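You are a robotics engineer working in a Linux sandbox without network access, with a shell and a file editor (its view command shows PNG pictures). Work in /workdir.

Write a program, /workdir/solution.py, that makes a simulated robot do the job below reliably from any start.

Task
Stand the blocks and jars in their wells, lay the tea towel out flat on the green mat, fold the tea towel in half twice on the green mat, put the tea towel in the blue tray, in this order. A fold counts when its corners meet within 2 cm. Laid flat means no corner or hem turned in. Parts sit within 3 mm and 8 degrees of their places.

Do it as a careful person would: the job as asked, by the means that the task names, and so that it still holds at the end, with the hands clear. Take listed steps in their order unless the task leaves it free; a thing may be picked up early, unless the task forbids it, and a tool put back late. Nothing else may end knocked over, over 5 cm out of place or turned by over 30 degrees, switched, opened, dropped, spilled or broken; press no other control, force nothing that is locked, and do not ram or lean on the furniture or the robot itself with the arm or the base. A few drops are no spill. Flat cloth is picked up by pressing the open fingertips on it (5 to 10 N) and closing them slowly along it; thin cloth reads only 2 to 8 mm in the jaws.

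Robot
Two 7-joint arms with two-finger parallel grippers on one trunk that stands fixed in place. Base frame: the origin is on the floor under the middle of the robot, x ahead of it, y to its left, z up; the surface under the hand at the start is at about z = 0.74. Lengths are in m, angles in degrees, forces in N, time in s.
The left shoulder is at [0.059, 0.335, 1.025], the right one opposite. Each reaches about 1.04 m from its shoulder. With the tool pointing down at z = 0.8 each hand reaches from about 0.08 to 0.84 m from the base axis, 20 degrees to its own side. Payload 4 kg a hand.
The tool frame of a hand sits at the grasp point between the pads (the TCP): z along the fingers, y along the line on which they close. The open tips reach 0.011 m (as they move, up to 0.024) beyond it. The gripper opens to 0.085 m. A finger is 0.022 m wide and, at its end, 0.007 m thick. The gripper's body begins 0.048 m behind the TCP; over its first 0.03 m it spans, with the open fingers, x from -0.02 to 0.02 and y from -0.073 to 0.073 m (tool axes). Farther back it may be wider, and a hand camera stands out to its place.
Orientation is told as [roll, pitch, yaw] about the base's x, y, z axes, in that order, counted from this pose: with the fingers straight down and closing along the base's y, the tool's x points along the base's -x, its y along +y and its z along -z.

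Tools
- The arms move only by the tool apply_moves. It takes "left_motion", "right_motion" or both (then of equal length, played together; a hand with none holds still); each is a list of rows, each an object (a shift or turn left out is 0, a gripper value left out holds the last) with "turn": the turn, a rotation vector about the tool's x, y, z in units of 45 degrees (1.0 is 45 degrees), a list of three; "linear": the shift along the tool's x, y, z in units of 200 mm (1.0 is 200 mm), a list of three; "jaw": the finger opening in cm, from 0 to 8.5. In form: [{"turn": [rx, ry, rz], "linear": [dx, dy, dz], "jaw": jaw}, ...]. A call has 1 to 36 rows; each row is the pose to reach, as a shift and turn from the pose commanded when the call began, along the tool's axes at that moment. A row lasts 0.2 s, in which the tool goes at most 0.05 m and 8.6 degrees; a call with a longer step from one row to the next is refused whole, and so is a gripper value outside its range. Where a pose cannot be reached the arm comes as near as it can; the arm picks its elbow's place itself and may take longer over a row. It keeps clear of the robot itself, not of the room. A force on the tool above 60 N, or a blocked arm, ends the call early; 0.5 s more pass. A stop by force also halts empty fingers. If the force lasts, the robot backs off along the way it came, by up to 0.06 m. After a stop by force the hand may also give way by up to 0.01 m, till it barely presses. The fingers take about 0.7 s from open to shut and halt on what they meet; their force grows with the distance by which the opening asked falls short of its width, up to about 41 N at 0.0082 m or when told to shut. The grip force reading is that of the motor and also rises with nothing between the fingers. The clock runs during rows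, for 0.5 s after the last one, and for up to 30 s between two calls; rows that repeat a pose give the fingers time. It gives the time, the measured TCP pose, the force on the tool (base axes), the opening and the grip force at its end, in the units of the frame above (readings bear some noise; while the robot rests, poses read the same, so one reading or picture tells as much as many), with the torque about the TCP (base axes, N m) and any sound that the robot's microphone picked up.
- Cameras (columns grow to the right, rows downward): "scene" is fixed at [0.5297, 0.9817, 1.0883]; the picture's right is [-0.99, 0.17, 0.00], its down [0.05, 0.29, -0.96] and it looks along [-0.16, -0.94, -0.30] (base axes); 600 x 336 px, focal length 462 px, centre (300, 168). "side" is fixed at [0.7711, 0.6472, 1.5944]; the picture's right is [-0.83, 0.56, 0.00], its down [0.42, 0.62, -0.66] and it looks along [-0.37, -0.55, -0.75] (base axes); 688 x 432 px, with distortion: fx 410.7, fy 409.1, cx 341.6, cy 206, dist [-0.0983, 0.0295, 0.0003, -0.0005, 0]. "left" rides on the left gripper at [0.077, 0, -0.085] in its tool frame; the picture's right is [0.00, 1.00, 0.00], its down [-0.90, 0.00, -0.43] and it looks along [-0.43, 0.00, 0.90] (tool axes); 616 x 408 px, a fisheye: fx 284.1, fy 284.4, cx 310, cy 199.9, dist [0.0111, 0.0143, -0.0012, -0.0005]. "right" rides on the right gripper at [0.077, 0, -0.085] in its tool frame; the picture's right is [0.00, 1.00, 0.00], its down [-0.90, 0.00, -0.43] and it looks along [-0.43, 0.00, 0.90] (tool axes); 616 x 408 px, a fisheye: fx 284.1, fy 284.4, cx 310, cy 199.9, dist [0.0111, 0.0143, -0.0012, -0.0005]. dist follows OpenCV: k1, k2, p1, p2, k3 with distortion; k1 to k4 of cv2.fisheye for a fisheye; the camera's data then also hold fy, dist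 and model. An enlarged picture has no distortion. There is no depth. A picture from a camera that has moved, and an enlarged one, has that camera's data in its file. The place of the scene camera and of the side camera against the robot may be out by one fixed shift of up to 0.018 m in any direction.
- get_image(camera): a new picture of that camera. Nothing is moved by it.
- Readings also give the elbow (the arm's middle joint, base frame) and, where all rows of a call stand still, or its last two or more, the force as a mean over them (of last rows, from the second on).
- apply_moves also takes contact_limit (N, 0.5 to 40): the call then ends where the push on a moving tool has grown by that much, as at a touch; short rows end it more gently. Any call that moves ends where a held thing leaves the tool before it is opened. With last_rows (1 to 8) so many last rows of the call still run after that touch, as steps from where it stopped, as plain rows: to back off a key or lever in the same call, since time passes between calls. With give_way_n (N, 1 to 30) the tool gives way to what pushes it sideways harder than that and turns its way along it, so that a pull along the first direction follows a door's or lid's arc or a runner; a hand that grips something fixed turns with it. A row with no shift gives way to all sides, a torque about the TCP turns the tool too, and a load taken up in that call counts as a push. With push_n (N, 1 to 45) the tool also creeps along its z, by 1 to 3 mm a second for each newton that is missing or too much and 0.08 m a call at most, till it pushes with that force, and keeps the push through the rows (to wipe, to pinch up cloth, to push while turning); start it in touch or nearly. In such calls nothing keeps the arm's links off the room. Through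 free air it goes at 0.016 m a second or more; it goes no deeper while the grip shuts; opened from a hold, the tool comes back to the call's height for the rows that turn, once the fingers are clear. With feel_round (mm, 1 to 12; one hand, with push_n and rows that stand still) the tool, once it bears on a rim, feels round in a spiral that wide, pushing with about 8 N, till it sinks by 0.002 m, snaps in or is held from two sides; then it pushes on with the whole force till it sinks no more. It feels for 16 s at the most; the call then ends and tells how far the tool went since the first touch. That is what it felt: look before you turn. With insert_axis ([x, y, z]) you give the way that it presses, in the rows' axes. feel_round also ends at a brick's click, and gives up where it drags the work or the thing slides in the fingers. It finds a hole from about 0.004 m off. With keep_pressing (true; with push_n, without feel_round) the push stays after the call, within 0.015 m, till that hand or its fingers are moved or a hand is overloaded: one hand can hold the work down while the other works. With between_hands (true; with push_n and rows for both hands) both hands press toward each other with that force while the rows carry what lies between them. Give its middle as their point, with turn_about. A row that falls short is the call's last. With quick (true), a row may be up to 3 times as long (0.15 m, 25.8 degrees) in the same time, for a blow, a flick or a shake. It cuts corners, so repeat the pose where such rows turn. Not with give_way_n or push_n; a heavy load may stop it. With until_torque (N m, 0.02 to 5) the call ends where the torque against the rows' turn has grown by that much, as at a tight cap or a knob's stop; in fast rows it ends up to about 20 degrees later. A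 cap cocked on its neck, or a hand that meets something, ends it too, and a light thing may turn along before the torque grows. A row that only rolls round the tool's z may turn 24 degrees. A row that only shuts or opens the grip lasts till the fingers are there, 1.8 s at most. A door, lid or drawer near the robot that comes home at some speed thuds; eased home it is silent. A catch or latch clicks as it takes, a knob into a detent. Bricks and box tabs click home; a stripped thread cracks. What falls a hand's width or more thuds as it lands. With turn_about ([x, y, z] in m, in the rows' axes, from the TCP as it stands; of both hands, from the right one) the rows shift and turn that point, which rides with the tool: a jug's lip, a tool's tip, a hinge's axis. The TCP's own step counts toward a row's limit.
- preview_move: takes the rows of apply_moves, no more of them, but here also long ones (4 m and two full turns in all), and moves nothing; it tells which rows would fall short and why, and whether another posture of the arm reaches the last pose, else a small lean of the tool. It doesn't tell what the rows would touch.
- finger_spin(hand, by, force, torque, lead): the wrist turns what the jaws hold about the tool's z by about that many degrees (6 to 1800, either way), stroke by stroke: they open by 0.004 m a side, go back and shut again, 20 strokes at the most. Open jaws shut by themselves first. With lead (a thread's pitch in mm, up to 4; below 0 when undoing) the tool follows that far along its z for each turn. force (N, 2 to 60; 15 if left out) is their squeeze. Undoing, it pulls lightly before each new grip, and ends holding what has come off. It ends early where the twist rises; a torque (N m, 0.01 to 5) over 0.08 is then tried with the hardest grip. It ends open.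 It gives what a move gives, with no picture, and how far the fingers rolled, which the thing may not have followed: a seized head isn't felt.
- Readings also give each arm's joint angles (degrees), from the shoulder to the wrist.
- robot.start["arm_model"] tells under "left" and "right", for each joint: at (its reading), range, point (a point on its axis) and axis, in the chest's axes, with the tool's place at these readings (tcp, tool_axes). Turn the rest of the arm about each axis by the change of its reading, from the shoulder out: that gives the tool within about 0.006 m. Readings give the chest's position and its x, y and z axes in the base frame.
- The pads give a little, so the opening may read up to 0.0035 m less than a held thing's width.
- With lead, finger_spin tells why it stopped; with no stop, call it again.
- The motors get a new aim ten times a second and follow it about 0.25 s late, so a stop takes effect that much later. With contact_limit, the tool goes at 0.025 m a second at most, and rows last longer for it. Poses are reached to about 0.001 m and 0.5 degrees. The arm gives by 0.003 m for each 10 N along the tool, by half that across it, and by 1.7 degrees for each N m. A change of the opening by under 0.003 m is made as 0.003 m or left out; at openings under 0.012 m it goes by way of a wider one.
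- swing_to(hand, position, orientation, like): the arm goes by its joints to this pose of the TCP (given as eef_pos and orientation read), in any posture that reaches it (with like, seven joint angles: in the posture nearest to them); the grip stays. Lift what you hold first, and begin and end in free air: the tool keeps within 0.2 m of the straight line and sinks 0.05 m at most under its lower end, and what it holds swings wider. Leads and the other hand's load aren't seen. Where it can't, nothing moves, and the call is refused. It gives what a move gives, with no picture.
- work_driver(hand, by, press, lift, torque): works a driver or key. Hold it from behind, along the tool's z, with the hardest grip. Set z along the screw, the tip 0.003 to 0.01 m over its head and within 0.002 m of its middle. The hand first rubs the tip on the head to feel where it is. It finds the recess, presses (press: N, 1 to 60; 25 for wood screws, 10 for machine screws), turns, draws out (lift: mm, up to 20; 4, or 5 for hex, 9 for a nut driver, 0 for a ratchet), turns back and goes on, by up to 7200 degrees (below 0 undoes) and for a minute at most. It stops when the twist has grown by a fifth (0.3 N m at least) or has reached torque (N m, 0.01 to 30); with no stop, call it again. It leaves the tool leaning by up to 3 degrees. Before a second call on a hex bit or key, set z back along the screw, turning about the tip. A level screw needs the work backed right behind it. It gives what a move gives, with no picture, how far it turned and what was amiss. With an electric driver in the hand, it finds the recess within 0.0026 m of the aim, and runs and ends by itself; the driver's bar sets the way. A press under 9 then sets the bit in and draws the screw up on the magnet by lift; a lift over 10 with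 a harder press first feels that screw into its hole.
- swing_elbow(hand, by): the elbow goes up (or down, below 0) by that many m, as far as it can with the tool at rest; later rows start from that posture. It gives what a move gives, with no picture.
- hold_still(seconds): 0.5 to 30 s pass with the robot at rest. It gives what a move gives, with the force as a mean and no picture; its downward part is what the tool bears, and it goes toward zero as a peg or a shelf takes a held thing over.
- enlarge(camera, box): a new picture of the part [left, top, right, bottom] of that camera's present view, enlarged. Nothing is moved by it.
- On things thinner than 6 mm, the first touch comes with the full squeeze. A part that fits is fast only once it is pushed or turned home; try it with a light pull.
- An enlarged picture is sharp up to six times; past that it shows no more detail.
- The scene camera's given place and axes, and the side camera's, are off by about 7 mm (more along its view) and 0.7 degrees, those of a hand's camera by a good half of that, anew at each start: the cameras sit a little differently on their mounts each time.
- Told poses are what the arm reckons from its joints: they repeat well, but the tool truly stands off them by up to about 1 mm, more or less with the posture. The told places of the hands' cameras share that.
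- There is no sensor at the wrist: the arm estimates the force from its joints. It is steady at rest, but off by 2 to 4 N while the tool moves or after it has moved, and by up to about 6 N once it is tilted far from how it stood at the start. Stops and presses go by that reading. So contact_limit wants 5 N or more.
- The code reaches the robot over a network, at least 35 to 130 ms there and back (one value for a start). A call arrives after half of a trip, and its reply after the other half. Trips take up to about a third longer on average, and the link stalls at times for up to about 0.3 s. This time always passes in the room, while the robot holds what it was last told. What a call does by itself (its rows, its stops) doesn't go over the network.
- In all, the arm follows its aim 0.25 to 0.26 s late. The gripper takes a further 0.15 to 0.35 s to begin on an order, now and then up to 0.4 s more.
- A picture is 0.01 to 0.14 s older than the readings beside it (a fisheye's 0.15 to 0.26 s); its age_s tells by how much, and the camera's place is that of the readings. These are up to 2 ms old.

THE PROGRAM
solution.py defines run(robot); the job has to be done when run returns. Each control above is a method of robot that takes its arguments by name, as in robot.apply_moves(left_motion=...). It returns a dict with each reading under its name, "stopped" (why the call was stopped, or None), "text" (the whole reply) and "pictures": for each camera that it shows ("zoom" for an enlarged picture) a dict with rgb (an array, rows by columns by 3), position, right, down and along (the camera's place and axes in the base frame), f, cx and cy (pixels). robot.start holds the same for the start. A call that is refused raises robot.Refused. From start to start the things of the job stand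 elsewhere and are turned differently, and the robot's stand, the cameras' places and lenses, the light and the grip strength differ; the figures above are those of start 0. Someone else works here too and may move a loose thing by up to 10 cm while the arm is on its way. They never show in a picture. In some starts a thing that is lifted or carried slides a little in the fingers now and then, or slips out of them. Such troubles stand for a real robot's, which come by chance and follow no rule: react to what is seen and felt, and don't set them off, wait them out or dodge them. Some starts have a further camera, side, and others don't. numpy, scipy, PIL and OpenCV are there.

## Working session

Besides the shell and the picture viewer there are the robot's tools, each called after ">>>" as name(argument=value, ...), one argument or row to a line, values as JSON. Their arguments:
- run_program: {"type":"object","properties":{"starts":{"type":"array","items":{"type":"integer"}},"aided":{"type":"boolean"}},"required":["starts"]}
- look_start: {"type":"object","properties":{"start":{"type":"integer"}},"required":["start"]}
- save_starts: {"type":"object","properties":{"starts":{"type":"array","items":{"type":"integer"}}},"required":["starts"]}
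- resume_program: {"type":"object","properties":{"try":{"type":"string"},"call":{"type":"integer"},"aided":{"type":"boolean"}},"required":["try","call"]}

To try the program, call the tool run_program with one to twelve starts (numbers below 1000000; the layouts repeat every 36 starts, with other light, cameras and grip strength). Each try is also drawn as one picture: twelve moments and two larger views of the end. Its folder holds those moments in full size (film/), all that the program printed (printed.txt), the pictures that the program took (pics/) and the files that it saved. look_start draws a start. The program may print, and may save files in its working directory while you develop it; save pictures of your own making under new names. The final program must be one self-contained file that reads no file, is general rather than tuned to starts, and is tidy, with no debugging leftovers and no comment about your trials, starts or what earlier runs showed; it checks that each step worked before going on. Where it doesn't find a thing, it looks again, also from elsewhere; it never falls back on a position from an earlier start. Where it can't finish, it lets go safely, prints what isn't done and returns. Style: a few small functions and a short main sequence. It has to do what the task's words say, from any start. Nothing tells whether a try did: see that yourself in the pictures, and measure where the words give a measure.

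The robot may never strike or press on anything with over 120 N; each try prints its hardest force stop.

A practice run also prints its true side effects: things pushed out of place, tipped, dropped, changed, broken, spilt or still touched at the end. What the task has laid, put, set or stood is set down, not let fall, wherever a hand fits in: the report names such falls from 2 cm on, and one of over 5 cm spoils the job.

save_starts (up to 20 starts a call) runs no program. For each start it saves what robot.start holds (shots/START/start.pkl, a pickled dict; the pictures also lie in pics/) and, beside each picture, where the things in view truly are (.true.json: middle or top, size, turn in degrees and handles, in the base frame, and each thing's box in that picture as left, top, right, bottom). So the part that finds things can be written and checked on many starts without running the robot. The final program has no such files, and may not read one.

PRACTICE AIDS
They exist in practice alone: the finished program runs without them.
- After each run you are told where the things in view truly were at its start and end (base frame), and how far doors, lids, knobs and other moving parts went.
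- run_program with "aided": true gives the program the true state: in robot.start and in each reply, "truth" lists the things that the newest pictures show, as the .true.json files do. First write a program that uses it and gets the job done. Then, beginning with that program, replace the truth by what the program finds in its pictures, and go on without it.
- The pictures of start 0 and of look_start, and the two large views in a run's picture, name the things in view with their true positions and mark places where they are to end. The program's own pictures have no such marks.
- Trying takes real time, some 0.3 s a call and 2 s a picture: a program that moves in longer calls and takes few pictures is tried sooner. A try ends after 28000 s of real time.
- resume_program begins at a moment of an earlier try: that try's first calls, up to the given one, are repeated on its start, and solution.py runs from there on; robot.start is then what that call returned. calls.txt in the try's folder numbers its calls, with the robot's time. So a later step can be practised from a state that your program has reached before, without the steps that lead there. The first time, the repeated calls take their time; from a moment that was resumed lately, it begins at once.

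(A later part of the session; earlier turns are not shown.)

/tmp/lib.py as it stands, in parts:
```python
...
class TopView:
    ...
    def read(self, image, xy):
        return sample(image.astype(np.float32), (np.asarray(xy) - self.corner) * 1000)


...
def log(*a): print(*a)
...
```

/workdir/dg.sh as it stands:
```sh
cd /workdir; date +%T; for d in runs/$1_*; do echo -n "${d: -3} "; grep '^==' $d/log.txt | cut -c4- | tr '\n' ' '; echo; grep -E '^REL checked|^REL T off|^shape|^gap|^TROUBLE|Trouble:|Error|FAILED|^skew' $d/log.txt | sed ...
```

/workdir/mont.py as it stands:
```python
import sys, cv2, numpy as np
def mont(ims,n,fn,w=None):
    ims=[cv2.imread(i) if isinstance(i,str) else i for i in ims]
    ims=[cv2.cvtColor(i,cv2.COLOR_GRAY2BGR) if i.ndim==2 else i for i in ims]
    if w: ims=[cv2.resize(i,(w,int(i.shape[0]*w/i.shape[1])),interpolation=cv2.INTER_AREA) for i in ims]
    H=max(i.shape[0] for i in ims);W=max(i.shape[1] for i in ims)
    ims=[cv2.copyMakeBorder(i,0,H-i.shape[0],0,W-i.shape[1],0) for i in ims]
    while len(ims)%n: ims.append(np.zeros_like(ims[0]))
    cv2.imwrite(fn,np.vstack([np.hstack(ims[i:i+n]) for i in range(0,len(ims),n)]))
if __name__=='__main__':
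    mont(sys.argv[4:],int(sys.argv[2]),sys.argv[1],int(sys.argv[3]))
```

```bash
cd /workdir; bash dg.sh 073 | cut -c1-210; cat /tmp/f1.py
```

```text
06:59:13
146 PARTS pull pull pull slide slide lay slide None FLAT mishap pull pull lay lay lay pull lay lay lay pull lay lay lay pull lay 
   TROUBLE the ink jar has moved
   TROUBLE a part is not where it was seen
   checked [[168 -16 9] [142 18 0] [-175 6 1] [-134 -9 0]] at [553 91] spread 344 shape [11 29] [11 7 18 27] 1
   TROUBLE the corners of a fold do not meet
   TROUBLE the towel does not hang out
   TROUBLE the towel does not lie flat
   <run_path>.Trouble: the towel does not lie flat
157 PARTS pull slide slide slide None FLAT FOLD1 pull pull pull pull pull pull None FLAT FOLD1 
   TROUBLE the round block does not go into its well
   checked [[156 0 0] [159 -16 2] [-155 9 6] [-160 6 0]] at [504 102] spread 320 shape [6.9 6.6] [1 10 5 4] 1 skew -0.2
   checked [[8 6 6] [-10 -10 7] [5 4 6] [-4 0 0]] at [342 108] spread 24 shape [14 9] [11 4 7 13] 1 gap [3.6 19.5]
   TROUBLE the corners of a fold do not meet
   checked [[153 -2 0] [157 6 3] [-153 0 16] [-158 -4 0]] at [491 105] spread 315 shape [7.2 10] [7 1 3 5] 1 skew 0.4
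   checked [[28 -12 11] [-43 2 1] [9 10 1] [5 1 0]] at [325 97] spread 73 shape [31 7] [23 33 14 12] 1.1
   TROUBLE the corners of a fold do not meet
   <run_path>.Trouble: the corners of a fold do not meet
168 PARTS pull lay lay slide slide None FLAT FOLD1 FOLD2 DONE 
   TROUBLE the three-sided block does not go into its well
   checked [[162 -4 4] [156 2 6] [-162 2 2] [-155 0 0]] at [478 94] spread 324 shape [5 18] [2 3 6 9] 1 skew 0
   checked [[12 -3 16] [-5 3 12] [-6 1 4] [-1 -2 0]] at [318 94] spread 22 shape [12 8] [7 9 7 2] 1 gap [5.6 15.2]
   T off [[8 -3 18] [-6 -1 13] [-6 -2 8] [5 7 4]] at [334 -262] spread 17 shape [16.5 7.7] [2 22 5 8] 1 gap [7.3 12.7]
 [1.0, 0.0]  [0.0, 0.0] 
173 PARTS pull slide None FLAT pull pull lay lay mishap pull pull pull lay slide None FLAT 
   checked [[177 -7 1] [139 17 2] [-176 -10 2] [-140 1 1]] at [537 90] spread 353 shape [7.5 37] [17 21 20 25] 1
   TROUBLE the corners of a fold do not meet
   TROUBLE the arm did not arrive (stopped in row 3 (left hand): the held thing left the tool; the commanded pose is now th
   checked [[-160 4 2] [-148 7 4] [164 -3 1] [144 -9 0]] at [546 89] spread 324 shape [5.4 13.3] [8 20 8 11] 1
   TROUBLE the corners of a fold do not meet
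   <run_path>.Trouble: the corners of a fold do not meet
183 PARTS pull slide slide slide None FLAT FOLD1 FOLD2 DONE 
   checked [[160 -4 1] [155 2 0] [-163 3 1] [-152 -2 0]] at [426 96] spread 323 shape [9.1 13.7] [2 5 7 5] 1
   checked [[160 -7 1] [155 1 0] [-163 5 1] [-152 0 0]] at [428 93] spread 323 shape [10.1 10.5] [2 7 6 5] 1
   checked [[160 -8 1] [156 0 0] [-163 7 1] [-152 1 0]] at [429 92] spread 323 shape [8.6 10] [1 8 5 4] 1 skew -0.3
   checked [[72 -22 5] [-26 12 6] [-28 8 1] [-18 2 0]] at [288 94] spread 104 shape [12 10.5] [6 12 8 3] 1 gap [13.1 2.3]
   T off [[72 -7 9] [-28 2 9] [-28 0 6] [-16 4 4]] at [296 -226] spread 101 shape [12.9 2] [6 6 13 6] 1 gap [1.4 1.8]
 [-1.0, -1.0]  [0.0, 0.0] 
184 PARTS mishap pull pull slide slide None FLAT FOLD1 mishap mishap pull pull lay slide slide slide None FLAT FOLD1 
   TROUBLE the round block does not go into its well
   TROUBLE the ink jar has moved
   TROUBLE a part is not where it was seen
   TROUBLE the right hand has no cloth
   checked [[-162 -2 0] [-154 2 0] [159 0 5] [156 0 0]] at [421 96] spread 321 shape [6.1 11] [1 2 7 10] 1
   checked [[-159 1 0] [-151 5 0] [156 -1 8] [154 -4 0]] at [421 92] spread 315 shape [6.8 3] [1 5 9 9] 1 skew -0.3
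   checked [[0 -2 0] [8 3 0] [-12 -3 1] [6 1 11]] at [258 96] spread 21 shape [19 8.9] [9 7 8 16] 1 gap [1.8 18.9]
   TROUBLE the corners of a fold do not meet
   TROUBLE the towel does not hang out
   TROUBLE the towel does not hang out
   checked [[159 -1 1] [158 13 3] [-159 7 2] [-157 -20 0]] at [416 83] spread 318 shape [7.6 10.5] [7 11 9 5] 1 skew 0
   checked [[7 -14 11] [-7 14 3] [-2 13 0] [2 -13 0]] at [239 75] spread 32 shape [15.2 16] [6 15 9 9] 1.1 gap [23.1 15.6]
   TROUBLE the corners of a fold do not meet
   <run_path>.Trouble: the corners of a fold do not meet
194 PARTS pull mishap lay lay slide slide wipe slide lay pull pull lay lay slide slide slide None FLAT 
   TROUBLE a part is not where it was seen
   TROUBLE the left hand has no cloth
   TROUBLE the towel does not lie flat
   checked [[-159 0 0] [-158 4 1] [161 0 3] [156 -4 2]] at [492 96] spread 320 shape [5.7 8.1] [15 16 3 5] 1
   TROUBLE the corners of a fold do not meet
   <run_path>.Trouble: the corners of a fold do not meet
196 PARTS pull slide slide wipe slide None FLAT FOLD1 FOLD2 DONE 
   TROUBLE the round block does not go into its well
   checked [[161 -4 0] [155 5 0] [-162 3 4] [-154 -4 1]] at [497 128] spread 323 shape [4 13] [2 5 8 4] 1 skew 0
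   checked [[6 -1 11] [-7 5 5] [-4 2 2] [5 -5 0]] at [334 132] spread 16 shape [14 6] [6 11 8 3] 1 gap [5.2 12.3]
   T off [[5 -4 14] [-6 4 9] [-5 0 6] [6 0 4]] at [369 -166] spread 14 shape [14.9 3.1] [11 15 7 4] 1 gap [7.7 11.9]
 [1.0, -0.0]  [1.0, -0.0] 
201 PARTS pull lay slide slide slide None FLAT FOLD1 FOLD2 DONE 
   TROUBLE the round block does not go into its well
   checked [[155 4 0] [149 10 1] [-163 2 0] [-140 -14 0]] at [603 186] spread 318 shape [4.3 12] [10 8 2 6] 1 skew 0.2
   checked [[0 4 22] [-8 9 19] [-8 3 1] [16 -16 0]] at [441 187] spread 40 shape [12.3 8.9] [7 10 5 1] 1 gap [3.6 9.4]
   T off [[4 -1 16] [-5 1 11] [-5 -2 5] [7 3 4]] at [466 -80] spread 14 shape [14.9 3.5] [3 9 11 5] 1 gap [2.6 9.4]
 [1.0, -1.0]  [2.0, -1.0] 
202 PARTS pull lay lay slide None FLAT FOLD1 pull slide slide None FLAT 
   TROUBLE the round block does not go into its well
   TROUBLE the round block does not go into its well
   TROUBLE the round block does not go into its well
   TROUBLE the round block does not go into its well
   TROUBLE the round block does not go into its well
   TROUBLE the round block does not go into its well
   TROUBLE the round block does not go into its well
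   checked [[162 -6 4] [153 2 1] [-165 2 4] [-151 2 0]] at [600 94] spread 327 shape [4 13.2] [1 4 9 4] 1
   checked [[161 -25 1] [152 -16 2] [-162 21 4] [-150 19 0]] at [666 102] spread 326 shape [4.6 11.4] [2 8 10 4] 1
   TROUBLE the arm did not arrive (fell short)
   checked [[171 -2 0] [146 8 1] [-170 -12 3] [-147 7 0]] at [590 86] spread 341 shape [4.6 27.1] [18 19 8 11] 1
   TROUBLE the corners of a fold do not meet
   <run_path>.Trouble: the corners of a fold do not meet
206 PARTS mishap mishap pull lay lay slide None FLAT FOLD1 FOLD2 pull pull slide slide wipe slide lay lay slide slide wipe slide lay pull pull pull 
   TROUBLE the round block does not go into its well
   TROUBLE the right hand has no cloth
   TROUBLE the right hand has no cloth
   checked [[-160 -1 0] [-158 1 3] [160 4 1] [158 -3 0]] at [546 171] spread 320 shape [7 11.6] [9 2 3 3] 1 skew 0.7
   checked [[1 2 0] [3 5 1] [-8 -8 15] [4 0 16]] at [389 173] spread 22 shape [8.8 9.3] [9 8 4 12] 1 gap [2.6 13.3]
   T off [[4 8 4] [4 6 6] [-6 -2 17] [0 -12 12]] at [408 -114] spread 22 shape [6.6 4.4] [4 8 8 6] 1 gap [17.2 9.2]
   TROUBLE the towel does not lie folded in the tray
   TROUBLE the towel does not lie flat
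   <run_path>.Trouble: the towel does not lie flat
 [0.0, -0.0]  [0.0, -0.0] 
210 PARTS mishap pull lay None FLAT FOLD1 FOLD2 mishap mishap pull lay lay lay mishap mishap mishap pull mishap mishap mishap mishap mishap mishap 
   TROUBLE the arm did not arrive (stopped in row 16 (left hand): the held thing left the tool; the commanded pose is now t
   checked [[-159 2 1] [-154 1 0] [156 -4 0] [157 2 1]] at [471 96] spread 316 shape [7.8 10] [2 3 7 5] 1 skew -0.1
   checked [[-7 -1 2] [-3 -2 0] [15 -3 21] [-5 5 6]] at [318 99] spread 29 shape [8.9 7.6] [3 8 5 3] 1 gap [3 8.6]
   T off [[4 11 36] [32 9 55] [-18 -19 20] [-20 0 11]] at [336 -179] spread 69
   TROUBLE the towel does not lie folded in the tray
   TROUBLE the arm did not arrive (stopped in row 1 (right hand): the held thing left the tool; the commanded pose is now t
   TROUBLE the left hand has no cloth
   TROUBLE the arm did not arrive (stopped in row 2 (right hand): the force on the tool passed its limit at 78 N (the readi
   TROUBLE the arm did not arrive (stopped in row 4 (right hand): the held thing left the tool; the commanded pose is now t
   TROUBLE the arm did not arrive (stopped in row 2 (right hand): the force on the tool passed its limit at 77 N (the readi
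   TROUBLE the arm did not arrive (fell short)
   TROUBLE the arm did not arrive (stopped in row 4 (right hand): the held thing left the tool; the commanded pose is now t
   TROUBLE the arm did not arrive (stopped in row 1 (right hand): the force on the tool passed its limit at 74 N (the readi
   TROUBLE the towel does not hang out
   TROUBLE the arm did not arrive (stopped in row 4 (right hand): the held thing left the tool; the commanded pose is now t
   TROUBLE the arm did not arrive (stopped in row 4 (left hand): the held thing left the tool; the commanded pose is now th
   TROUBLE the towel does not lie flat
   <run_path>.Trouble: the towel does not lie flat
 [-1.0, -2.0]  [0.0, 1.0] 
import re,glob,sys,numpy as np
np.set_printoptions(precision=0,suppress=True,linewidth=200)
def arr(s): return np.array(eval(s.replace(' ',',')),float)
for d in sorted(sum([glob.glob('/workdir/runs/%s_*'%r) for r in sys.argv[1:]],[])):
    L=open(d+'/log.txt').read().split('\n')
    for i,l in enumerate(L):
        if l!='== FLAT': continue
        c=arr(re.search(r'TOWEL (\[\[.*?\]\])',[x for x in L[:i] if x.startswith('TOWEL')][-1]).group(1))[:,:2]
        hems=[x for x in L[:i] if x.startswith('SEE')][-1].split('hems')[1]
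        two=[x for x in L[i:i+30] if re.match(r'# \d+ mv.* l \[.*\| r \[',x)]
        H=lambda x:[arr(m)*1000 for m in re.findall(r' [lr] (\[.*?\])',x)]
        W=lambda x:[round(float(m)*1000,1) for m in re.findall(r' w(\S+)',x)]
        res=[x for x in L[i:] if x.startswith('TOWEL')]
        if not res: continue
        r=arr(re.search(r'TOWEL (\[\[.*?\]\])',res[0]).group(1))[:,:2]
        pairs=sorted([(0,1),(3,2)],key=lambda p:-c[list(p),0].mean())
        out=[]
        for k,p in enumerate(pairs):
            a,b=sorted(p,key=lambda j:-c[j,1]); m=(c[a]+c[b])/2; u=(c[a]-c[b])/np.linalg.norm(c[a]-c[b])
            h=H(two[1])[k][:2]; h2=H(two[2])[k][:2]
            out.append('%s len %3.0f off %+5.1f in %2.0f w%4.1f -> d %+4.0f %+4.0f'%('FN'[k],np.linalg.norm(c[a]-c[b]),(h-m)@u,abs((h-m)@[u[1],-u[0]]),W(two[3])[k],*(r[a]-r[b])))
        print(d[-12:].replace('_start',' '),'x%.0f'%c[:,0].mean(),'c0:%+d%+d'%tuple(np.sign(c[0]-c.mean(0))),' | '.join(out),hems)
```

```bash
cd /workdir; python3 /tmp/f1.py 053 065 073 | cut -c1-125; ls runs | cut -c1-3 | uniq -c | awk '$1>3{printf "%s(%s) ",$2,$1}'
```

```text
065 145 x424 c0:+1-1 F len 449 off  -1.8 in 20 w 2.3 -> d   -7   +5 | N len 456 off  +1.1 in  9 w 2.3 -> d   -8   +4  [(2, 45
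065 146 x554 c0:-1+1 F len 451 off  +1.2 in 18 w 2.5 -> d   -3   +6 | N len 454 off  +3.3 in  7 w 2.5 -> d   -2   +3  [(8, 45
065 148 x410 c0:+1-1 F len 451 off  +2.3 in 16 w 2.3 -> d   -2   +6 | N len 451 off  +1.2 in 11 w 2.3 -> d   -1   +5  [(0, 45
065 161 x420 c0:+1-1 F len 452 off  -1.5 in 16 w 2.3 -> d   -6   +5 | N len 457 off  +0.8 in 12 w 2.3 -> d   -7   +5  [(1, 45
065 162 x499 c0:+1-1 F len 456 off  +0.7 in 17 w 2.3 -> d   -8   +6 | N len 456 off  +1.3 in 11 w 2.3 -> d   -7   +2  [(2, 45
065 165 x612 c0:+1-1 F len 452 off  -0.6 in 18 w 2.5 -> d   +0   +9 | N len 447 off  +1.7 in  8 w 2.5 -> d  -10   +7  [(4, 45
065 168 x464 c0:+1-1 F len 451 off  +1.4 in 17 w 2.5 -> d   -4  +10 | N len 453 off  +1.7 in 11 w 2.5 -> d  -16  +17  [(2, 45
065 171 x448 c0:-1-1 F len 454 off  +1.8 in 14 w 2.4 -> d   +3   +3 | N len 451 off  +1.5 in 17 w 2.4 -> d   +7   +5  [(10, 4
065 173 x556 c0:+1-1 F len 451 off  +2.2 in 22 w 2.8 -> d   -5   -3 | N len 456 off  +0.9 in  7 w 2.5 -> d   -5   +4  [(2, 45
065 175 x501 c0:+1-1 F len 455 off  +2.6 in 11 w 2.3 -> d   +2  -14 | N len 450 off  +1.2 in 16 w 2.3 -> d   +9   +2  [(2, 45
065 179 x418 c0:+1-1 F len 451 off  -1.6 in 19 w 2.3 -> d  -10  +10 | N len 457 off  +1.4 in 11 w 2.3 -> d  -11   +3  [(1, 45
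073 146 x556 c0:+1-1 F len 453 off  -1.5 in 20 w 2.0 -> d  -26  +34 | N len 456 off  -0.8 in  8 w 2.5 -> d  -41  +15  [(2, 45
073 157 x504 c0:+1-1 F len 457 off  -0.1 in 12 w 2.3 -> d   +3  -16 | N len 451 off  +0.0 in 15 w 2.3 -> d   +5   +3  [(1, 45
073 157 x492 c0:+1-1 F len 449 off  +1.4 in  6 w 2.3 -> d   +4   +8 | N len 452 off  +3.3 in 13 w 2.3 -> d   +5   +4  [(4, 45
073 168 x461 c0:+1-1 F len 451 off  -1.2 in 18 w 2.5 -> d   -6   +6 | N len 453 off  -1.8 in 11 w 2.5 -> d   -7   +2  [(1, 45
073 173 x556 c0:+1-1 F len 451 off  -1.7 in 21 w 1.9 -> d  -38  +24 | N len 456 off  -0.2 in  8 w 2.5 -> d  -36  -11  [(1, 45
073 173 x539 c0:-1-1 F len 449 off  -3.1 in 15 w 1.9 -> d  +19   +6 | N len 451 off  -0.4 in 10 w 2.8 -> d  +13   +3  [(8, 44
073 183 x418 c0:+1-1 F len 456 off  -0.8 in 16 w 2.3 -> d   -5   +6 | N len 452 off  +0.9 in 10 w 2.3 -> d  -11   +5  [(1, 45
073 184 x403 c0:-1-1 F len 453 off  +0.3 in 11 w 2.3 -> d   +3   +0 | N len 452 off  -0.7 in 16 w 2.3 -> d   +8   +4  [(7, 45
073 184 x414 c0:+1-1 F len 455 off  -2.4 in 18 w 2.3 -> d   -1  +14 | N len 449 off  -3.0 in 10 w 1.9 -> d   -2  +27  [(3, 45
073 194 x494 c0:-1-1 F len 449 off  -4.6 in  7 w 2.3 -> d   +5   +4 | N len 456 off  +0.3 in 13 w 2.3 -> d   +1   +4  [(8, 45
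073 196 x512 c0:+1-1 F len 454 off  -1.7 in 18 w 2.4 -> d   -6   +9 | N len 451 off  -0.4 in 12 w 2.4 -> d   -8   +7  [(2, 45
073 201 x612 c0:+1-1 F len 454 off  -4.5 in 19 w 2.3 -> d   -6   +6 | N len 451 off  -0.2 in  8 w 2.9 -> d  -23  +16  [(2, 45
073 202 x600 c0:+1-1 F len 455 off  -0.8 in 19 w 2.3 -> d   -9   +9 | N len 449 off  -1.6 in 10 w 2.3 -> d  -14   +1  [(2, 45
073 202 x598 c0:+1-1 F len 456 off  -0.8 in 15 w 2.3 -> d  -25  +10 | N len 446 off  +2.8 in 16 w 2.3 -> d  -23  -19  [(5, 44
073 206 x561 c0:-1-1 F len 450 off  -0.3 in 20 w 2.4 -> d   +2   +7 | N len 456 off  -0.8 in 10 w 2.4 -> d   +2   +2  [(7, 45
073 210 x446 c0:-1+1 F len 451 off  -2.5 in  2 w 2.9 -> d   +1   +6 | N len 455 off  +2.8 in 14 w 2.4 -> d   -5   +1  [(8, 45
005(4) 013(4) 014(8) 017(4) 018(8) 019(8) 020(4) 021(12) 026(12) 028(12) 044(12) 065(12) 073(12) 
```

```bash
cd /workdir; grep -l "corner_pinch" src/e*.py src/x.py; sed -n 1,43p src/e3.py | cut -c1-200 | head -50
```

```text
CAL=pickle.load(open('/workdir/runs/013_start0/cal.pkl','rb')); M=np.array([0.503,0.07])
PARK={'left':Pose(np.array([0.40,0.50,0.97]),-180),'right':Pose(np.array([0.40,-0.35,0.97]),-180)}
def survey(a):
    a.travel('right',PARK['right']); a.travel('left',Pose(at(M,1.04),-180,jaw=WIDE))
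    o=a.robot.enlarge(camera='left',box=[130,0,490,300]); c=truth_towel(a)
    return TopView(View(o['pictures']['zoom'],*CAL['L']),M,(0.46,0.62)),c
def blobs(top):
    red,blue=tints(top.rgb); g=top.rgb[...,1]
    cloth=ndimage.binary_fill_holes(largest(opened((red>0.22)&((blue>0)|(red>0.7))&(np.abs(top.xy-M)<[0.195,0.27]).all(2),3)))
    ink=((red>0.7)&(blue<0)|(g<100)&(red>0.2))&cloth
    lab,n=ndimage.label(ndimage.binary_fill_holes(ink))
    B=[top.xy[lab==i] for i in range(1,n+1)]
    return cloth,np.array([P.mean(0) for P in B if len(P)>200 and np.ptp(P,axis=0).max()<0.05])
def edge(top,cloth,p,d):
    s=np.arange(0,0.3,0.001); v=top.read(cloth,p+s[:,None]*d); return p+d*s[np.argmax(v<0.5)]

def drape(a,end,way,hang,floor=0.0,lead=0.09):
    """end: mid of hands at end"""
    P={h:a.pose(h) for h in HANDS}; mid=(P['left'].pos+P['right'].pos)/2
    top=0.765+hang+0.025+floor
    pts=[at(end-way*(hang+lead),top),at(end-way*(hang+lead-0.10),top-0.05),at(end-way*0.04,0.79+floor),at(end,0.769+floor)]
    a.go({h:reachable(h,P[h].moved(pts[0]-mid)) for h in HANDS},step=0.03); a.rest(); truth_towel(a)
    a.go({h:[reachable(h,P[h].moved(p-mid)) for p in pts[1:]] for h in HANDS},step=0.02)
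def release(a,w=0.03):
    a.set_jaws({h:w for h in HANDS}); xlift(a,0.08)
def pinch2(a,P,w):
    for h in HANDS: a.travel(h,P[h].moved(UP*0.01))
    a.go(P,step=0.005)
    a.play({h:[replace(a.pose(h),jaw=w*j) for j in (1,1,.66,.33,0)] for h in HANDS},push_n=7)
def run(robot):
    a=start_arms(robot)
    drape(a,np.array([0.495,0.12]),np.array([0,1.]),0.21); release(a)
    top,c=survey(a); cloth,B=blobs(top); log(B)
    Q=top.xy[cloth]; (cx,cy),(sx,sy),ang=cv2.minAreaRect(Q.astype(np.float32)*1000); ctr=np.array([cx,cy])/1000
    e=direction(wrap(ang,90)+90); n=-left_of(e); ends=[]
    for s in (1,-1):
        p=edge(top,cloth,ctr,s*e)-s*e*0.017; p=(edge(top,cloth,p,n)+edge(top,cloth,p,-n))/2; ends.append(p)
    log('ends',*ends,sx,sy,ang)
    w=0.055
    pinch2(a,{'left':Pose(at(ends[0],0.763),heading(e)-180,jaw=w),'right':Pose(at(ends[1],0.763),heading(e)-360,jaw=w)},w)
    a.go({h:a.pose(h).moved(UP*0.18) for h in HANDS},step=0.03); truth_towel(a)
    drape(a,np.array([0.43,ctr[1]]),np.array([-1.,0]),0.14); release(a)
    top,c=survey(a)
```

```bash
cd /workdir; cat > /tmp/f2.py <<'E'
import re,glob,sys,numpy as np
def arr(s): return np.array(eval(s.replace(' ',',')),float)
for d in sorted(sum([glob.glob('/workdir/runs/%s_*'%r) for r in sys.argv[1:]],[])):
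    L=[l for l in open(d+'/log.txt').read().split('\n') if l.startswith('REL')]
    R=[(re.match(r'REL (.*?) \[\[',l).group(1),arr(re.search(r'(\[\[.*?\]\])',l).group(1))+[*eval(re.search(r'at (\[.*?\])',l).group(1)),0]) for l in L]
    for i,(t,c) in enumerate(R):
        if t=='down' and i>=2 and R[i-1][0]=='pinched':
            j=max(k for k in range(i) if R[k][0] in('checked','start')); c0=R[j][1]
            far=np.argsort(-c0[:,0])[:2]; fin=dict((a,b) for a,b in R[i:i+5][::-1])
            last=fin.get('checked',fin.get('ironed',c)); P={0:3,3:0,1:2,2:1}
            near=[P[f] for f in far]; k=int(np.argmin([c0[f,2]+c0[P[f],2]+3*last[P[f],2]-last[f,2] for f in far]))
            top,sec=far[k],far[1-k]; order=[top,sec,P[sec],P[top]]; o=c0[P[top]]
            s='%s u%+3.0f '%(d[-12:].replace('_start',' '),c0[top,0]-c0[sec,0])
            for t2,c2 in R[i:i+4]:
                s+='| %s '%t2[:2]+' '.join('%d,%d'%(c2[q,0]-o[0],c2[q,2]) for q in order[:2])+' '
            s+='| lower '+' '.join('%d'%(last[q,0]-o[0]) for q in order[2:])+' y '+' '.join('%d'%(last[q,1]-o[1]) for q in order)
            print(s)
E
python3 /tmp/f2.py 065 073
```

```text
065 145 u +7 | do 41,14 41,24 | of 20,22 10,16 | ir -3,10 -8,14 | ch -3,10 -8,14 | lower -17 -7 y -2 1 -5 -7
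065 146 u -3 | do 48,44 49,13 | of 53,26 57,7 | ir 59,15 68,7 | ch 59,15 68,7 | lower -5 -7 y 0 -6 -6 -4
065 148 u +2 | do 45,19 50,28 | of 31,6 10,12 | ir 31,6 9,8 | ch 31,6 9,8 | lower 4 5 y 4 9 5 1
065 161 u +6 | do 45,12 45,17 | of 21,22 8,18 | ir 12,13 5,10 | ch 12,13 5,10 | lower -8 0 y 6 11 1 -3
065 162 u +8 | do 41,26 42,20 | of 14,17 11,13 | ir 12,6 3,11 | ch 12,6 3,11 | lower -7 0 y -10 0 4 2
065 165 u +0 | do 43,14 42,47 | of 20,21 -6,5 | ir 15,13 -6,5 | ch 15,13 -6,5 | lower -12 -2 y 11 11 6 -1
065 168 u +5 | do 34,14 33,47 | of 13,26 -11,16 | ir 0,12 -11,5 | ch 0,12 -11,5 | lower -16 0 y 15 22 19 -1
065 171 u -3 | do 66,6 50,14 | of 30,25 10,16 | ir 24,9 6,6 | ch 24,9 6,6 | lower 4 0 y 6 8 0 -6
065 173 u +5 | do 46,16 47,36 | of 12,12 1,6 | ir 12,10 2,6 | ch 12,10 2,6 | lower -2 4 y 3 5 7 4
065 175 u -2 | do 51,12 49,23 | of 23,18 13,15 | ir 22,11 11,12 | ch 22,11 11,12 | lower 5 -1 y 6 0 6 4
065 179 u+10 | do 39,15 39,46 | of 9,19 -10,5 | ir 1,10 -9,4 | ch 1,10 -9,4 | lower -10 1 y -1 3 3 -1
073 157 u -3 | do 53,19 62,28 | op 16,15 -5,11 | of 16,15 -5,11 | ir 6,6 -12,7 | lower 3 -6 y 6 -10 4 0
073 157 u -4 | do 52,20 68,16 | op 23,11 44,11 | of 23,11 44,11 | ir 20,11 -51,1 | lower 1 -3 y -16 -2 6 -3
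073 168 u +6 | do 53,23 57,46 | op 11,18 -9,17 | of 11,18 -9,17 | ir 7,16 -10,12 | lower -11 -6 y -3 3 1 -2
073 183 u +4 | do 92,5 57,44 | op 93,5 -6,6 | of 93,5 -6,6 | ir 83,5 -15,6 | lower -17 -7 y -21 13 9 3
073 184 u -2 | do 67,15 42,20 | op 10,31 8,33 | of 10,31 8,33 | ir 2,11 -16,1 | lower 4 -4 y 4 0 6 1
073 184 u +1 | do 53,16 37,51 | op 6,16 -10,5 | of 6,16 -10,5 | ir -13,11 -27,3 | lower -22 -18 y -2 26 25 -1
073 196 u +6 | do 46,18 48,33 | op 3,21 -12,16 | of 3,21 -12,16 | ir -3,11 -16,5 | lower -13 -4 y 7 13 10 3
073 201 u +6 | do 37,11 44,28 | op -19,28 -28,25 | of -19,28 -28,25 | ir -22,22 -30,19 | lower -30 -6 y 19 24 18 -1
073 206 u -2 | do 74,21 65,30 | op 9,26 -5,19 | of 9,26 -5,19 | ir 7,16 -5,15 | lower 6 4 y 3 -5 8 5
073 210 u -1 | do 49,18 57,28 | op 23,21 -3,13 | of 23,21 -3,13 | ir 16,21 -4,6 | lower -6 -2 y -1 7 1 0
```

```bash
cd /workdir; cat > /tmp/f3.py <<'E'
import re,glob,sys,numpy as np
def arr(s): return np.array(eval(s.replace(' ',',')),float)
for d in sorted(sum([glob.glob('/workdir/runs/%s_*'%r) for r in sys.argv[1:]],[])):
    L=open(d+'/log.txt').read().split('\n')
    for i,l in enumerate(L):
        if l!='== FLAT': continue
        c=arr(re.search(r'TOWEL (\[\[.*?\]\])',[x for x in L[:i] if x.startswith('TOWEL')][-1]).group(1))
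        res=[x for x in L[i:] if x.startswith('TOWEL')]
        if not res: continue
        r=arr(re.search(r'TOWEL (\[\[.*?\]\])',res[0]).group(1))[:,:2]
        z=c[:,2]-741; c=c[:,:2]
        (FL,FR),(NL,NR)=[sorted(p,key=lambda j:-c[j,1]) for p in sorted([(0,1),(3,2)],key=lambda p:-c[list(p),0].mean())]
        e=c[FL]-c[FR]+c[NL]-c[NR]; f=c[FL]-c[NL]+c[FR]-c[NR]
        sh=e@f/np.linalg.norm(e)/np.linalg.norm(f)
        print(d[-12:].replace('_start',' '),'FL',FL,'shear*456 %+5.1f'%(sh*456),'dx %+3.0f %+3.0f'%(r[FL,0]-r[FR,0],r[NL,0]-r[NR,0]),'dy %+3.0f %+3.0f'%(r[FL,1]-r[FR,1],r[NL,1]-r[NR,1]),'z',z[[FL,FR,NL,NR]].astype(int),'w %.0f %.0f'%(np.linalg.norm(c[FL]-c[NL]),np.linalg.norm(c[FR]-c[NR])))
E
python3 /tmp/f3.py 065 073
```

```text
065 145 FL 1 shear*456  -8.9 dx  -7  -8 dy  +5  +4 z [1 0 2 0] w 318 315
065 146 FL 3 shear*456  -0.9 dx  -3  -2 dy  +6  +3 z [1 5 0 7] w 314 313
065 148 FL 1 shear*456  +1.5 dx  -2  -1 dy  +6  +5 z [1 1 4 0] w 314 314
065 161 FL 1 shear*456  -6.5 dx  -6  -7 dy  +5  +5 z [3 1 1 2] w 315 315
065 162 FL 1 shear*456  -6.2 dx  -8  -7 dy  +6  +2 z [1 1 0 8] w 314 315
065 165 FL 1 shear*456  -8.3 dx  +0 -10 dy  +9  +7 z [2 2 1 8] w 317 307
065 168 FL 1 shear*456  -5.0 dx  -4 -16 dy +10 +17 z [1 3 3 0] w 317 314
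065 171 FL 2 shear*456  +3.0 dx  +3  +7 dy  +3  +5 z [0 2 2 0] w 315 314
065 173 FL 1 shear*456 -11.2 dx  -5  -5 dy  -3  +4 z [5 0 2 0] w 315 315
065 175 FL 1 shear*456  -6.0 dx  +2  +9 dy -14  +2 z [4 0 7 0] w 310 313
065 179 FL 1 shear*456  -4.8 dx -10 -11 dy +10  +3 z [3 0 1 0] w 316 317
073 146 FL 1 shear*456  -3.6 dx -26 -41 dy +34 +15 z [0 0 0 0] w 315 316
073 157 FL 1 shear*456  -7.3 dx  +3  +5 dy -16  +3 z [0 0 2 4] w 314 314
073 157 FL 1 shear*456 +11.6 dx  +4  +5 dy  +8  +4 z [3 6 3 3] w 307 305
073 168 FL 1 shear*456  -7.7 dx  -6  -7 dy  +6  +2 z [1 1 0 7] w 317 314
073 173 FL 1 shear*456  -8.5 dx -38 -36 dy +24 -11 z [2 0 2 0] w 314 315
073 173 FL 2 shear*456  +6.5 dx +19 +13 dy  +6  +3 z [4 3 3 0] w 308 315
073 183 FL 1 shear*456  -7.9 dx  -5 -11 dy  +6  +5 z [1 0 1 0] w 317 310
073 184 FL 2 shear*456  +4.0 dx  +3  +8 dy  +0  +4 z [3 6 0 6] w 310 315
073 184 FL 1 shear*456  +0.5 dx  -1  -2 dy +14 +27 z [2 0 0 8] w 315 314
073 194 FL 2 shear*456 +12.7 dx  +5  +1 dy  +4  +4 z [ 0 12  0  0] w 317 303
073 196 FL 1 shear*456  -7.6 dx  -6  -8 dy  +9  +7 z [1 1 3 0] w 317 314
073 201 FL 1 shear*456  -3.1 dx  -6 -23 dy  +6 +16 z [1 3 0 0] w 316 311
073 202 FL 1 shear*456 -11.6 dx  -9 -14 dy  +9  +1 z [2 0 4 8] w 317 311
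073 202 FL 1 shear*456  -3.3 dx -25 -23 dy +10 -19 z [3 0 1 5] w 316 316
073 206 FL 2 shear*456  +5.8 dx  +2  +2 dy  +7  +2 z [0 1 3 0] w 316 318
073 210 FL 3 shear*456 +11.4 dx  +1  -5 dy  +6  +1 z [ 0 15  0  2] w 313 299
```

```bash
cd /workdir; for r in 073_start146 073_start173 065_start173 073_start157 073_start201; do echo $r; grep -m1 -A14 '^== FLAT' runs/$r/log.txt | grep '^# .*|' | sed -e 's/ e\[[^]]*\]//g' -e 's/^# //' -e 's/ mv [0-9]*s [0-9.]*//' -e 's/0\.\([0-9][0-9][0-9]\)[0-9]/\1/g' | sed -n '2,8p' | cut -c1-170; done
```

```text
073_start146
427 l [693 0.029 764] [0.1 17.7 179.0] F[-1.2 1.4 -0.9] w048 g0 | r [406 033 0.765] [0.1 17.4 179.2] F[-0.8 2.7 2.4] w047 g0  
428 l [697 025 767] [0.5 18.2 178.9] F[-0.6 -0.7 7.1] w007 g4 | r [407 035 767] [-0.4 17.8 178.8] F[-2.2 3.0 6.5] w005 g3  
429 l [697 026 1.0096] [0.0 17.3 178.9] F[-0.8 0.6 -1.2] w002 g25 | r [407 034 1.0124] [-0.1 17.5 178.9] F[-3.3 1.4 -0.9] w002 g25  
430 l [687 185 980] [0.2 17.6 -179.4] F[-1.8 -0.5 -1.2] w002 g24 | r [0.397 186 979] [0.6 17.6 -179.2] F[-0.5 0.1 0.0] w002 g25  
432 l [688 -115 775] [0.7 17.9 -179.1] F[-1.9 3.9 3.0] w002 g25 | r [396 -113 770] [0.6 17.6 -179.2] F[-2.2 3.0 0.5] w002 g25  
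433 l [688 -115 775] [0.7 17.9 -179.1] F[-1.6 2.4 -1.1] w034 g0 | r [396 -113 771] [0.6 17.6 -179.2] F[-1.4 2.9 -0.2] w035 g0  
434 l [687 -0.115 831] [0.6 17.5 -179.2] F[-0.7 1.2 -0.8] w034 g0 | r [396 -0.114 831] [0.5 17.4 -179.2] F[-1.6 1.8 -0.8] w035 g0  
073_start173
295 l [692 113 764] [0.0 17.5 178.9] F[-1.7 1.7 4.7] w048 g0 | r [406 120 764] [0.2 17.7 178.5] F[0.7 0.9 4.2] w048 g0  
296 l [692 113 767] [0.6 17.7 179.1] F[-1.1 0.1 5.5] w001 g23 | r [407 121 767] [-0.1 17.8 178.3] F[2.1 2.1 7.5] w002 g23  
297 l [693 112 1.0146] [0.4 17.5 179.1] F[-0.5 -0.6 1.3] w001 g22 | r [407 119 1.014] [-0.1 17.8 178.5] F[-0.3 0.9 -1.1] w002 g23  
298 l [685 185 979] [0.3 17.4 -179.5] F[0.5 0.3 0.2] w001 g23 | r [0.399 0.187 979] [0.3 17.5 -180.0] F[0.4 0.5 0.9] w002 g23  
300 l [685 -114 772] [0.9 17.7 -179.3] F[-0.3 1.1 1.4] w001 g23 | r [399 -0.114 771] [0.4 17.5 -180.0] F[-0.5 1.1 1.2] w002 g23  
301 l [0.685 -114 772] [1.0 17.7 -179.3] F[-0.7 0.4 1.5] w034 g0 | r [399 -0.114 771] [0.5 17.4 -180.0] F[-0.3 1.1 0.4] w035 g0  
302 l [685 -114 0.832] [1.0 17.7 -179.3] F[-0.4 1.9 0.9] w034 g0 | r [398 -114 831] [0.5 17.4 -180.0] F[0.4 0.7 0.3] w035 g0  
065_start173
291 l [692 112 765] [-0.1 17.8 178.3] F[0.4 1.3 2.4] w048 g0 | r [406 121 764] [-0.1 17.7 178.6] F[0.6 1.5 2.6] w048 g0  
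292 l [693 111 767] [0.5 18.0 178.5] F[-1.9 0.6 6.7] w002 g23 | r [408 121 767] [-0.1 17.8 178.3] F[1.8 -0.4 8.1] w005 g4  
293 l [693 111 1.0128] [0.3 17.7 178.4] F[0.1 0.6 0.8] w002 g24 | r [407 121 1.0139] [-0.1 17.6 178.3] F[1.2 0.7 1.1] w002 g22  
294 l [681 186 980] [0.4 17.7 -179.7] F[-0.2 0.1 2.3] w002 g23 | r [394 186 978] [0.5 17.9 -179.5] F[0.1 1.8 1.1] w002 g23  
296 l [0.682 -0.114 0.772] [0.5 18.1 -179.7] F[-2.2 2.1 3.1] w002 g23 | r [393 -0.115 0.772] [0.7 17.6 -179.4] F[0.6 1.0 2.5] w002 g22  
297 l [681 -114 771] [0.5 18.0 -179.7] F[-2.2 1.4 2.3] w034 g0 | r [393 -114 0.772] [0.7 17.6 -179.4] F[0.0 0.9 1.7] w035 g0  
298 l [682 -114 832] [0.6 18.1 -179.7] F[0.1 -0.3 0.8] w034 g0 | r [393 -114 831] [0.7 17.6 -179.5] F[0.5 0.0 1.2] w035 g0  
073_start157
340 l [649 119 0.764] [0.2 8.5 178.9] F[1.1 0.0 2.6] w048 g0 | r [362 124 763] [0.0 8.3 178.7] F[1.4 -0.7 -0.3] w048 g0  
341 l [650 119 767] [-0.2 8.5 179.0] F[-1.0 0.0 6.8] w002 g34 | r [363 128 766] [-0.8 8.8 178.8] F[3.2 1.7 7.6] w005 g5  
342 l [649 120 1.0126] [-0.1 8.4 178.9] F[0.4 -0.4 1.0] w002 g34 | r [363 128 1.0098] [-0.1 8.4 178.8] F[0.6 -0.5 -2.9] w002 g33  
343 l [635 198 980] [0.3 8.2 -179.6] F[0.5 -0.9 -0.6] w002 g34 | r [349 198 979] [0.6 8.7 -179.7] F[-0.1 -0.7 -1.0] w002 g34  
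345 l [637 -101 771] [0.3 8.8 -179.6] F[-0.1 0.1 1.6] w002 g34 | r [349 -101 771] [0.1 8.4 -179.8] F[0.2 -1.0 -0.6] w002 g34  
346 l [637 -101 771] [0.3 8.8 -179.6] F[0.0 0.1 0.7] w035 g0 | r [349 -100 0.771] [0.1 8.4 -179.7] F[0.1 -1.3 -1.2] w035 g0  
347 l [637 -101 831] [0.4 8.8 -179.5] F[-0.2 -0.1 0.7] w035 g0 | r [349 -101 831] [0.0 8.5 -179.7] F[0.7 -1.0 -3.1] w035 g0  
073_start201
365 l [0.749 175 766] [-0.1 28.9 178.9] F[1.3 1.3 2.7] w048 g0 | r [463 182 765] [0.3 29.2 178.8] F[-0.6 -0.9 0.9] w048 g0  
366 l [0.752 172 768] [0.5 29.6 178.9] F[-2.1 -0.7 6.9] w006 g6 | r [465 183 767] [-0.2 29.4 178.6] F[0.8 -2.7 7.7] w002 g5  
367 l [752 173 1.0109] [0.1 28.9 178.9] F[-0.4 -0.3 -1.2] w002 g21 | r [465 182 1.013] [0.0 29.0 178.7] F[0.3 -1.8 -1.9] w002 g5  
368 l [737 282 0.98] [1.2 29.1 -179.2] F[0.6 0.6 -0.7] w002 g21 | r [449 283 0.979] [1.1 28.9 -179.1] F[-1.1 -2.0 0.9] w002 g5  
370 l [738 -017 771] [1.0 29.1 -179.2] F[-0.5 1.6 1.1] w002 g21 | r [450 -017 772] [1.4 29.1 -178.9] F[-1.2 -1.8 0.6] w002 g5  
371 l [737 -016 771] [1.1 29.1 -179.2] F[-0.2 0.4 0.2] w035 g0 | r [450 -017 772] [1.4 29.1 -178.9] F[-0.4 -2.3 0.7] w034 g0  
372 l [0.738 -017 831] [1.1 29.1 -179.2] F[0.0 1.7 -1.3] w035 g0 | r [450 -017 832] [1.4 29.1 -178.9] F[-1.0 -1.8 -0.9] w034 g0  
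```

```bash
cd /workdir; grep -h '^HANG' runs/0[78]*/log.txt; cat runs/028_start115/log.txt | grep -c '^#'; for d in runs/065_*; do echo -n "${d: -3}:"; grep '^==' $d/log.txt | cut -c4- | tr '\n' ' ' | sed 's/None.*//'; awk '/^== FLAT/{print n, int(s/60)"min"; exit} /^#/{n=$2; s+=$4}' $d/log.txt; done
```

```text
HANG 48 3 4 -4 0.015 0 w [2.2, 2.2] dz +1 dx -4 len 236 dz +2 dx -7 len 237
HANG 36 3 4 -4 0.015 0 w [2.2, 3.0] dz +4 dx -4 len 238 dz +1 dx -9 len 238
HANG 60 3 4 -4 0.015 0 w [10.7, 11.1] dz -21 dx +18 len 228 dz +22 dx +18 len 229
HANG 48 12 4 -4 0.015 0 w [2.2, 2.2] dz +0 dx -6 len 236 dz +2 dx -8 len 237
HANG 48 3 7 -7 0.015 0 w [2.2, 3.0] dz +0 dx -6 len 236 dz +2 dx -7 len 237
HANG 40 3 7 -7 0.015 0 w [1.1, 4.8] dz +0 dx +28 len 279 dz +27 dx -77 len 226
HANG 48 3 4 -4 0.015 20 w [2.2, 2.2] dz +0 dx -3 len 237 dz +3 dx -6 len 239
HANG 38 3 4 -4 0.015 20 w [3.0, 3.0] dz +2 dx -6 len 234 dz +2 dx -8 len 240
149
145:PARTS pull slide slide 277 18min
146:PARTS pull mishap pull slide slide 339 25min
148:PARTS pull pull slide slide slide 444 28min
157:PARTS pull lay slide slide lay slide slide lay slide slide pull slide slide lay slide slide 161:PARTS pull slide slide 347 19min
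162:PARTS pull slide 285 17min
165:PARTS pull lay slide slide 348 20min
168:PARTS pull lay lay slide slide slide lay slide slide 370 24min
171:PARTS mishap pull pull lay slide slide slide 383 30min
173:PARTS pull slide 285 18min
175:PARTS pull lay lay lay pull slide 389 31min
179:PARTS pull slide slide 380 22min
```

```bash
cd /workdir; ls runs/07[4-9]*/s*.jpg runs/08*/s*.jpg; python3 mont.py v/m.png 3 480 runs/074*/s*.jpg runs/076*/s*.jpg runs/079*/s*.jpg
```

```text
runs/074_start115/s012.jpg
runs/075_start115/s012.jpg
runs/076_start115/s013.jpg
runs/077_start115/s012.jpg
runs/078_start115/s012.jpg
runs/079_start115/s012.jpg
runs/081_start115/s012.jpg
runs/082_start115/s012.jpg
```

View /workdir/v/m.png

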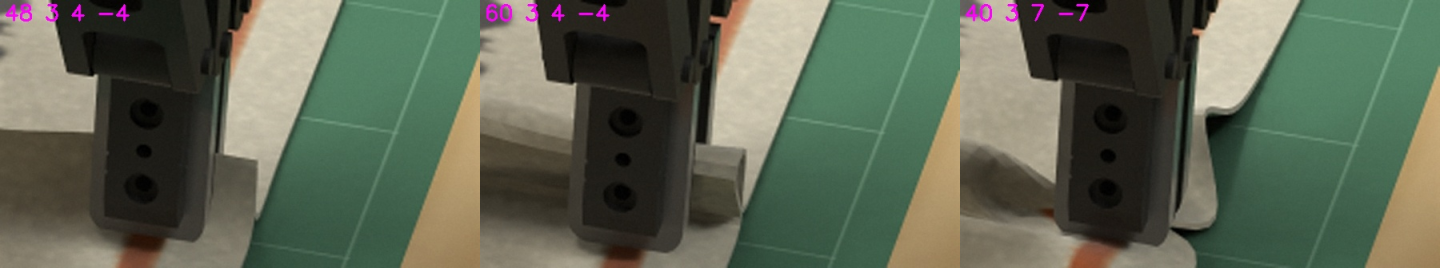

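```bash
cd /workdir; cat lib.sh; cat /tmp/t_gap.py | cut -c1-220
```

```text
cd /workdir; cat src/core.py src/vision.py src/seeing.py $(ls src/parts.py 2>/dev/null) src/towel.py > /tmp/lib.py; echo "def log(*a): print(*a)" >> /tmp/lib.py; cat src/off.py >> /tmp/lib.py
cat >> /tmp/lib.py <<'F'
def draw(view,things,im=None,z=1):
    im=bgr(view.rgb) if im is None else im
    im[view.clear<0.5]//=2
    im=cv2.resize(im,None,fx=z,fy=z,interpolation=cv2.INTER_CUBIC)
    for t in things:
        _,_,px,n=t.model.sighted(view,t.axes[None],t.place[None])
        for p,q in zip((px+0.5)*z-0.5,n):
            d=left_of(q)*1.5*z**0.5; cv2.line(im,tuple(np.int32((p-d)*16).tolist()),tuple(np.int32((p+d)*16).tolist()),(255,0,0),1,cv2.LINE_AA,4)
    return im
def oview(d,C): return View(d,*C,hand_boxes(pose_from(d['tool'],d['axes'],0),WIDE)[:4])
F
exec(open('/tmp/lib.py').read())
import re,os
VAR=dict(ex=0.03)
def run_views(d):
    L=open(d+'/log.txt').read(); cals=re.findall(r'CAL (\[.*?\]) (\[.*?\])',L); b=eval(cals[0][1]); mat=Frame(np.array(b[3:5]),b[5])
    Z=sorted(glob.glob(d+'/pics/*zoom.png'))
    calls=[l for l in open(d+'/calls.txt') if 'enlarge' in l]
    E={}
    for h,(a,b),z in zip(HANDS,cals,(Z[0],Z[8])):
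        v=View(pic(z)); E[h]=(np.r_[np.radians(eval(a)),eval(b)[:3]],MAT_COLOUR/np.median(v.rgb[green_patch(v)],0))
    ns=[int(x) for x in re.findall(r'^# (\d+) enlarge',L,re.M)]
    return L,mat,E,dict(zip(ns,Z))
if __name__=='__main__':
  for d in sorted(glob.glob('runs/%s_*'%sys.argv[1])):
    if '157' in d: continue
    L,mat,E,Z=run_views(d)
    S=re.findall(r'^SEE (\d+).*\nTOWEL (\[\[.*?\]\])',L,re.M)[-2:]
    for (n,c),h,z in zip(S,HANDS,(0.742,0.752)):
        c=np.array(eval(c.replace(' ',',')))
        t=Towel(View(pic(Z[int(n)]),*E[h]),mat,c[:,:2].mean(0)/1000+[0.08,-0.1],z)
        top=c[0] if c[0,2]>=c[3,2] else c[3]
        print(d[-3:],h,'true',top[0]-c[:,0].min(),c[:,1].max()-top[1],'xy spread %.0f 3d %.0f'%(np.linalg.norm(c[:,None,:2]-c[:,:2],axis=2).max(),np.linalg.norm(c[:,None]-c,axis=2).max()),end=' '); t.corner_gap()
```

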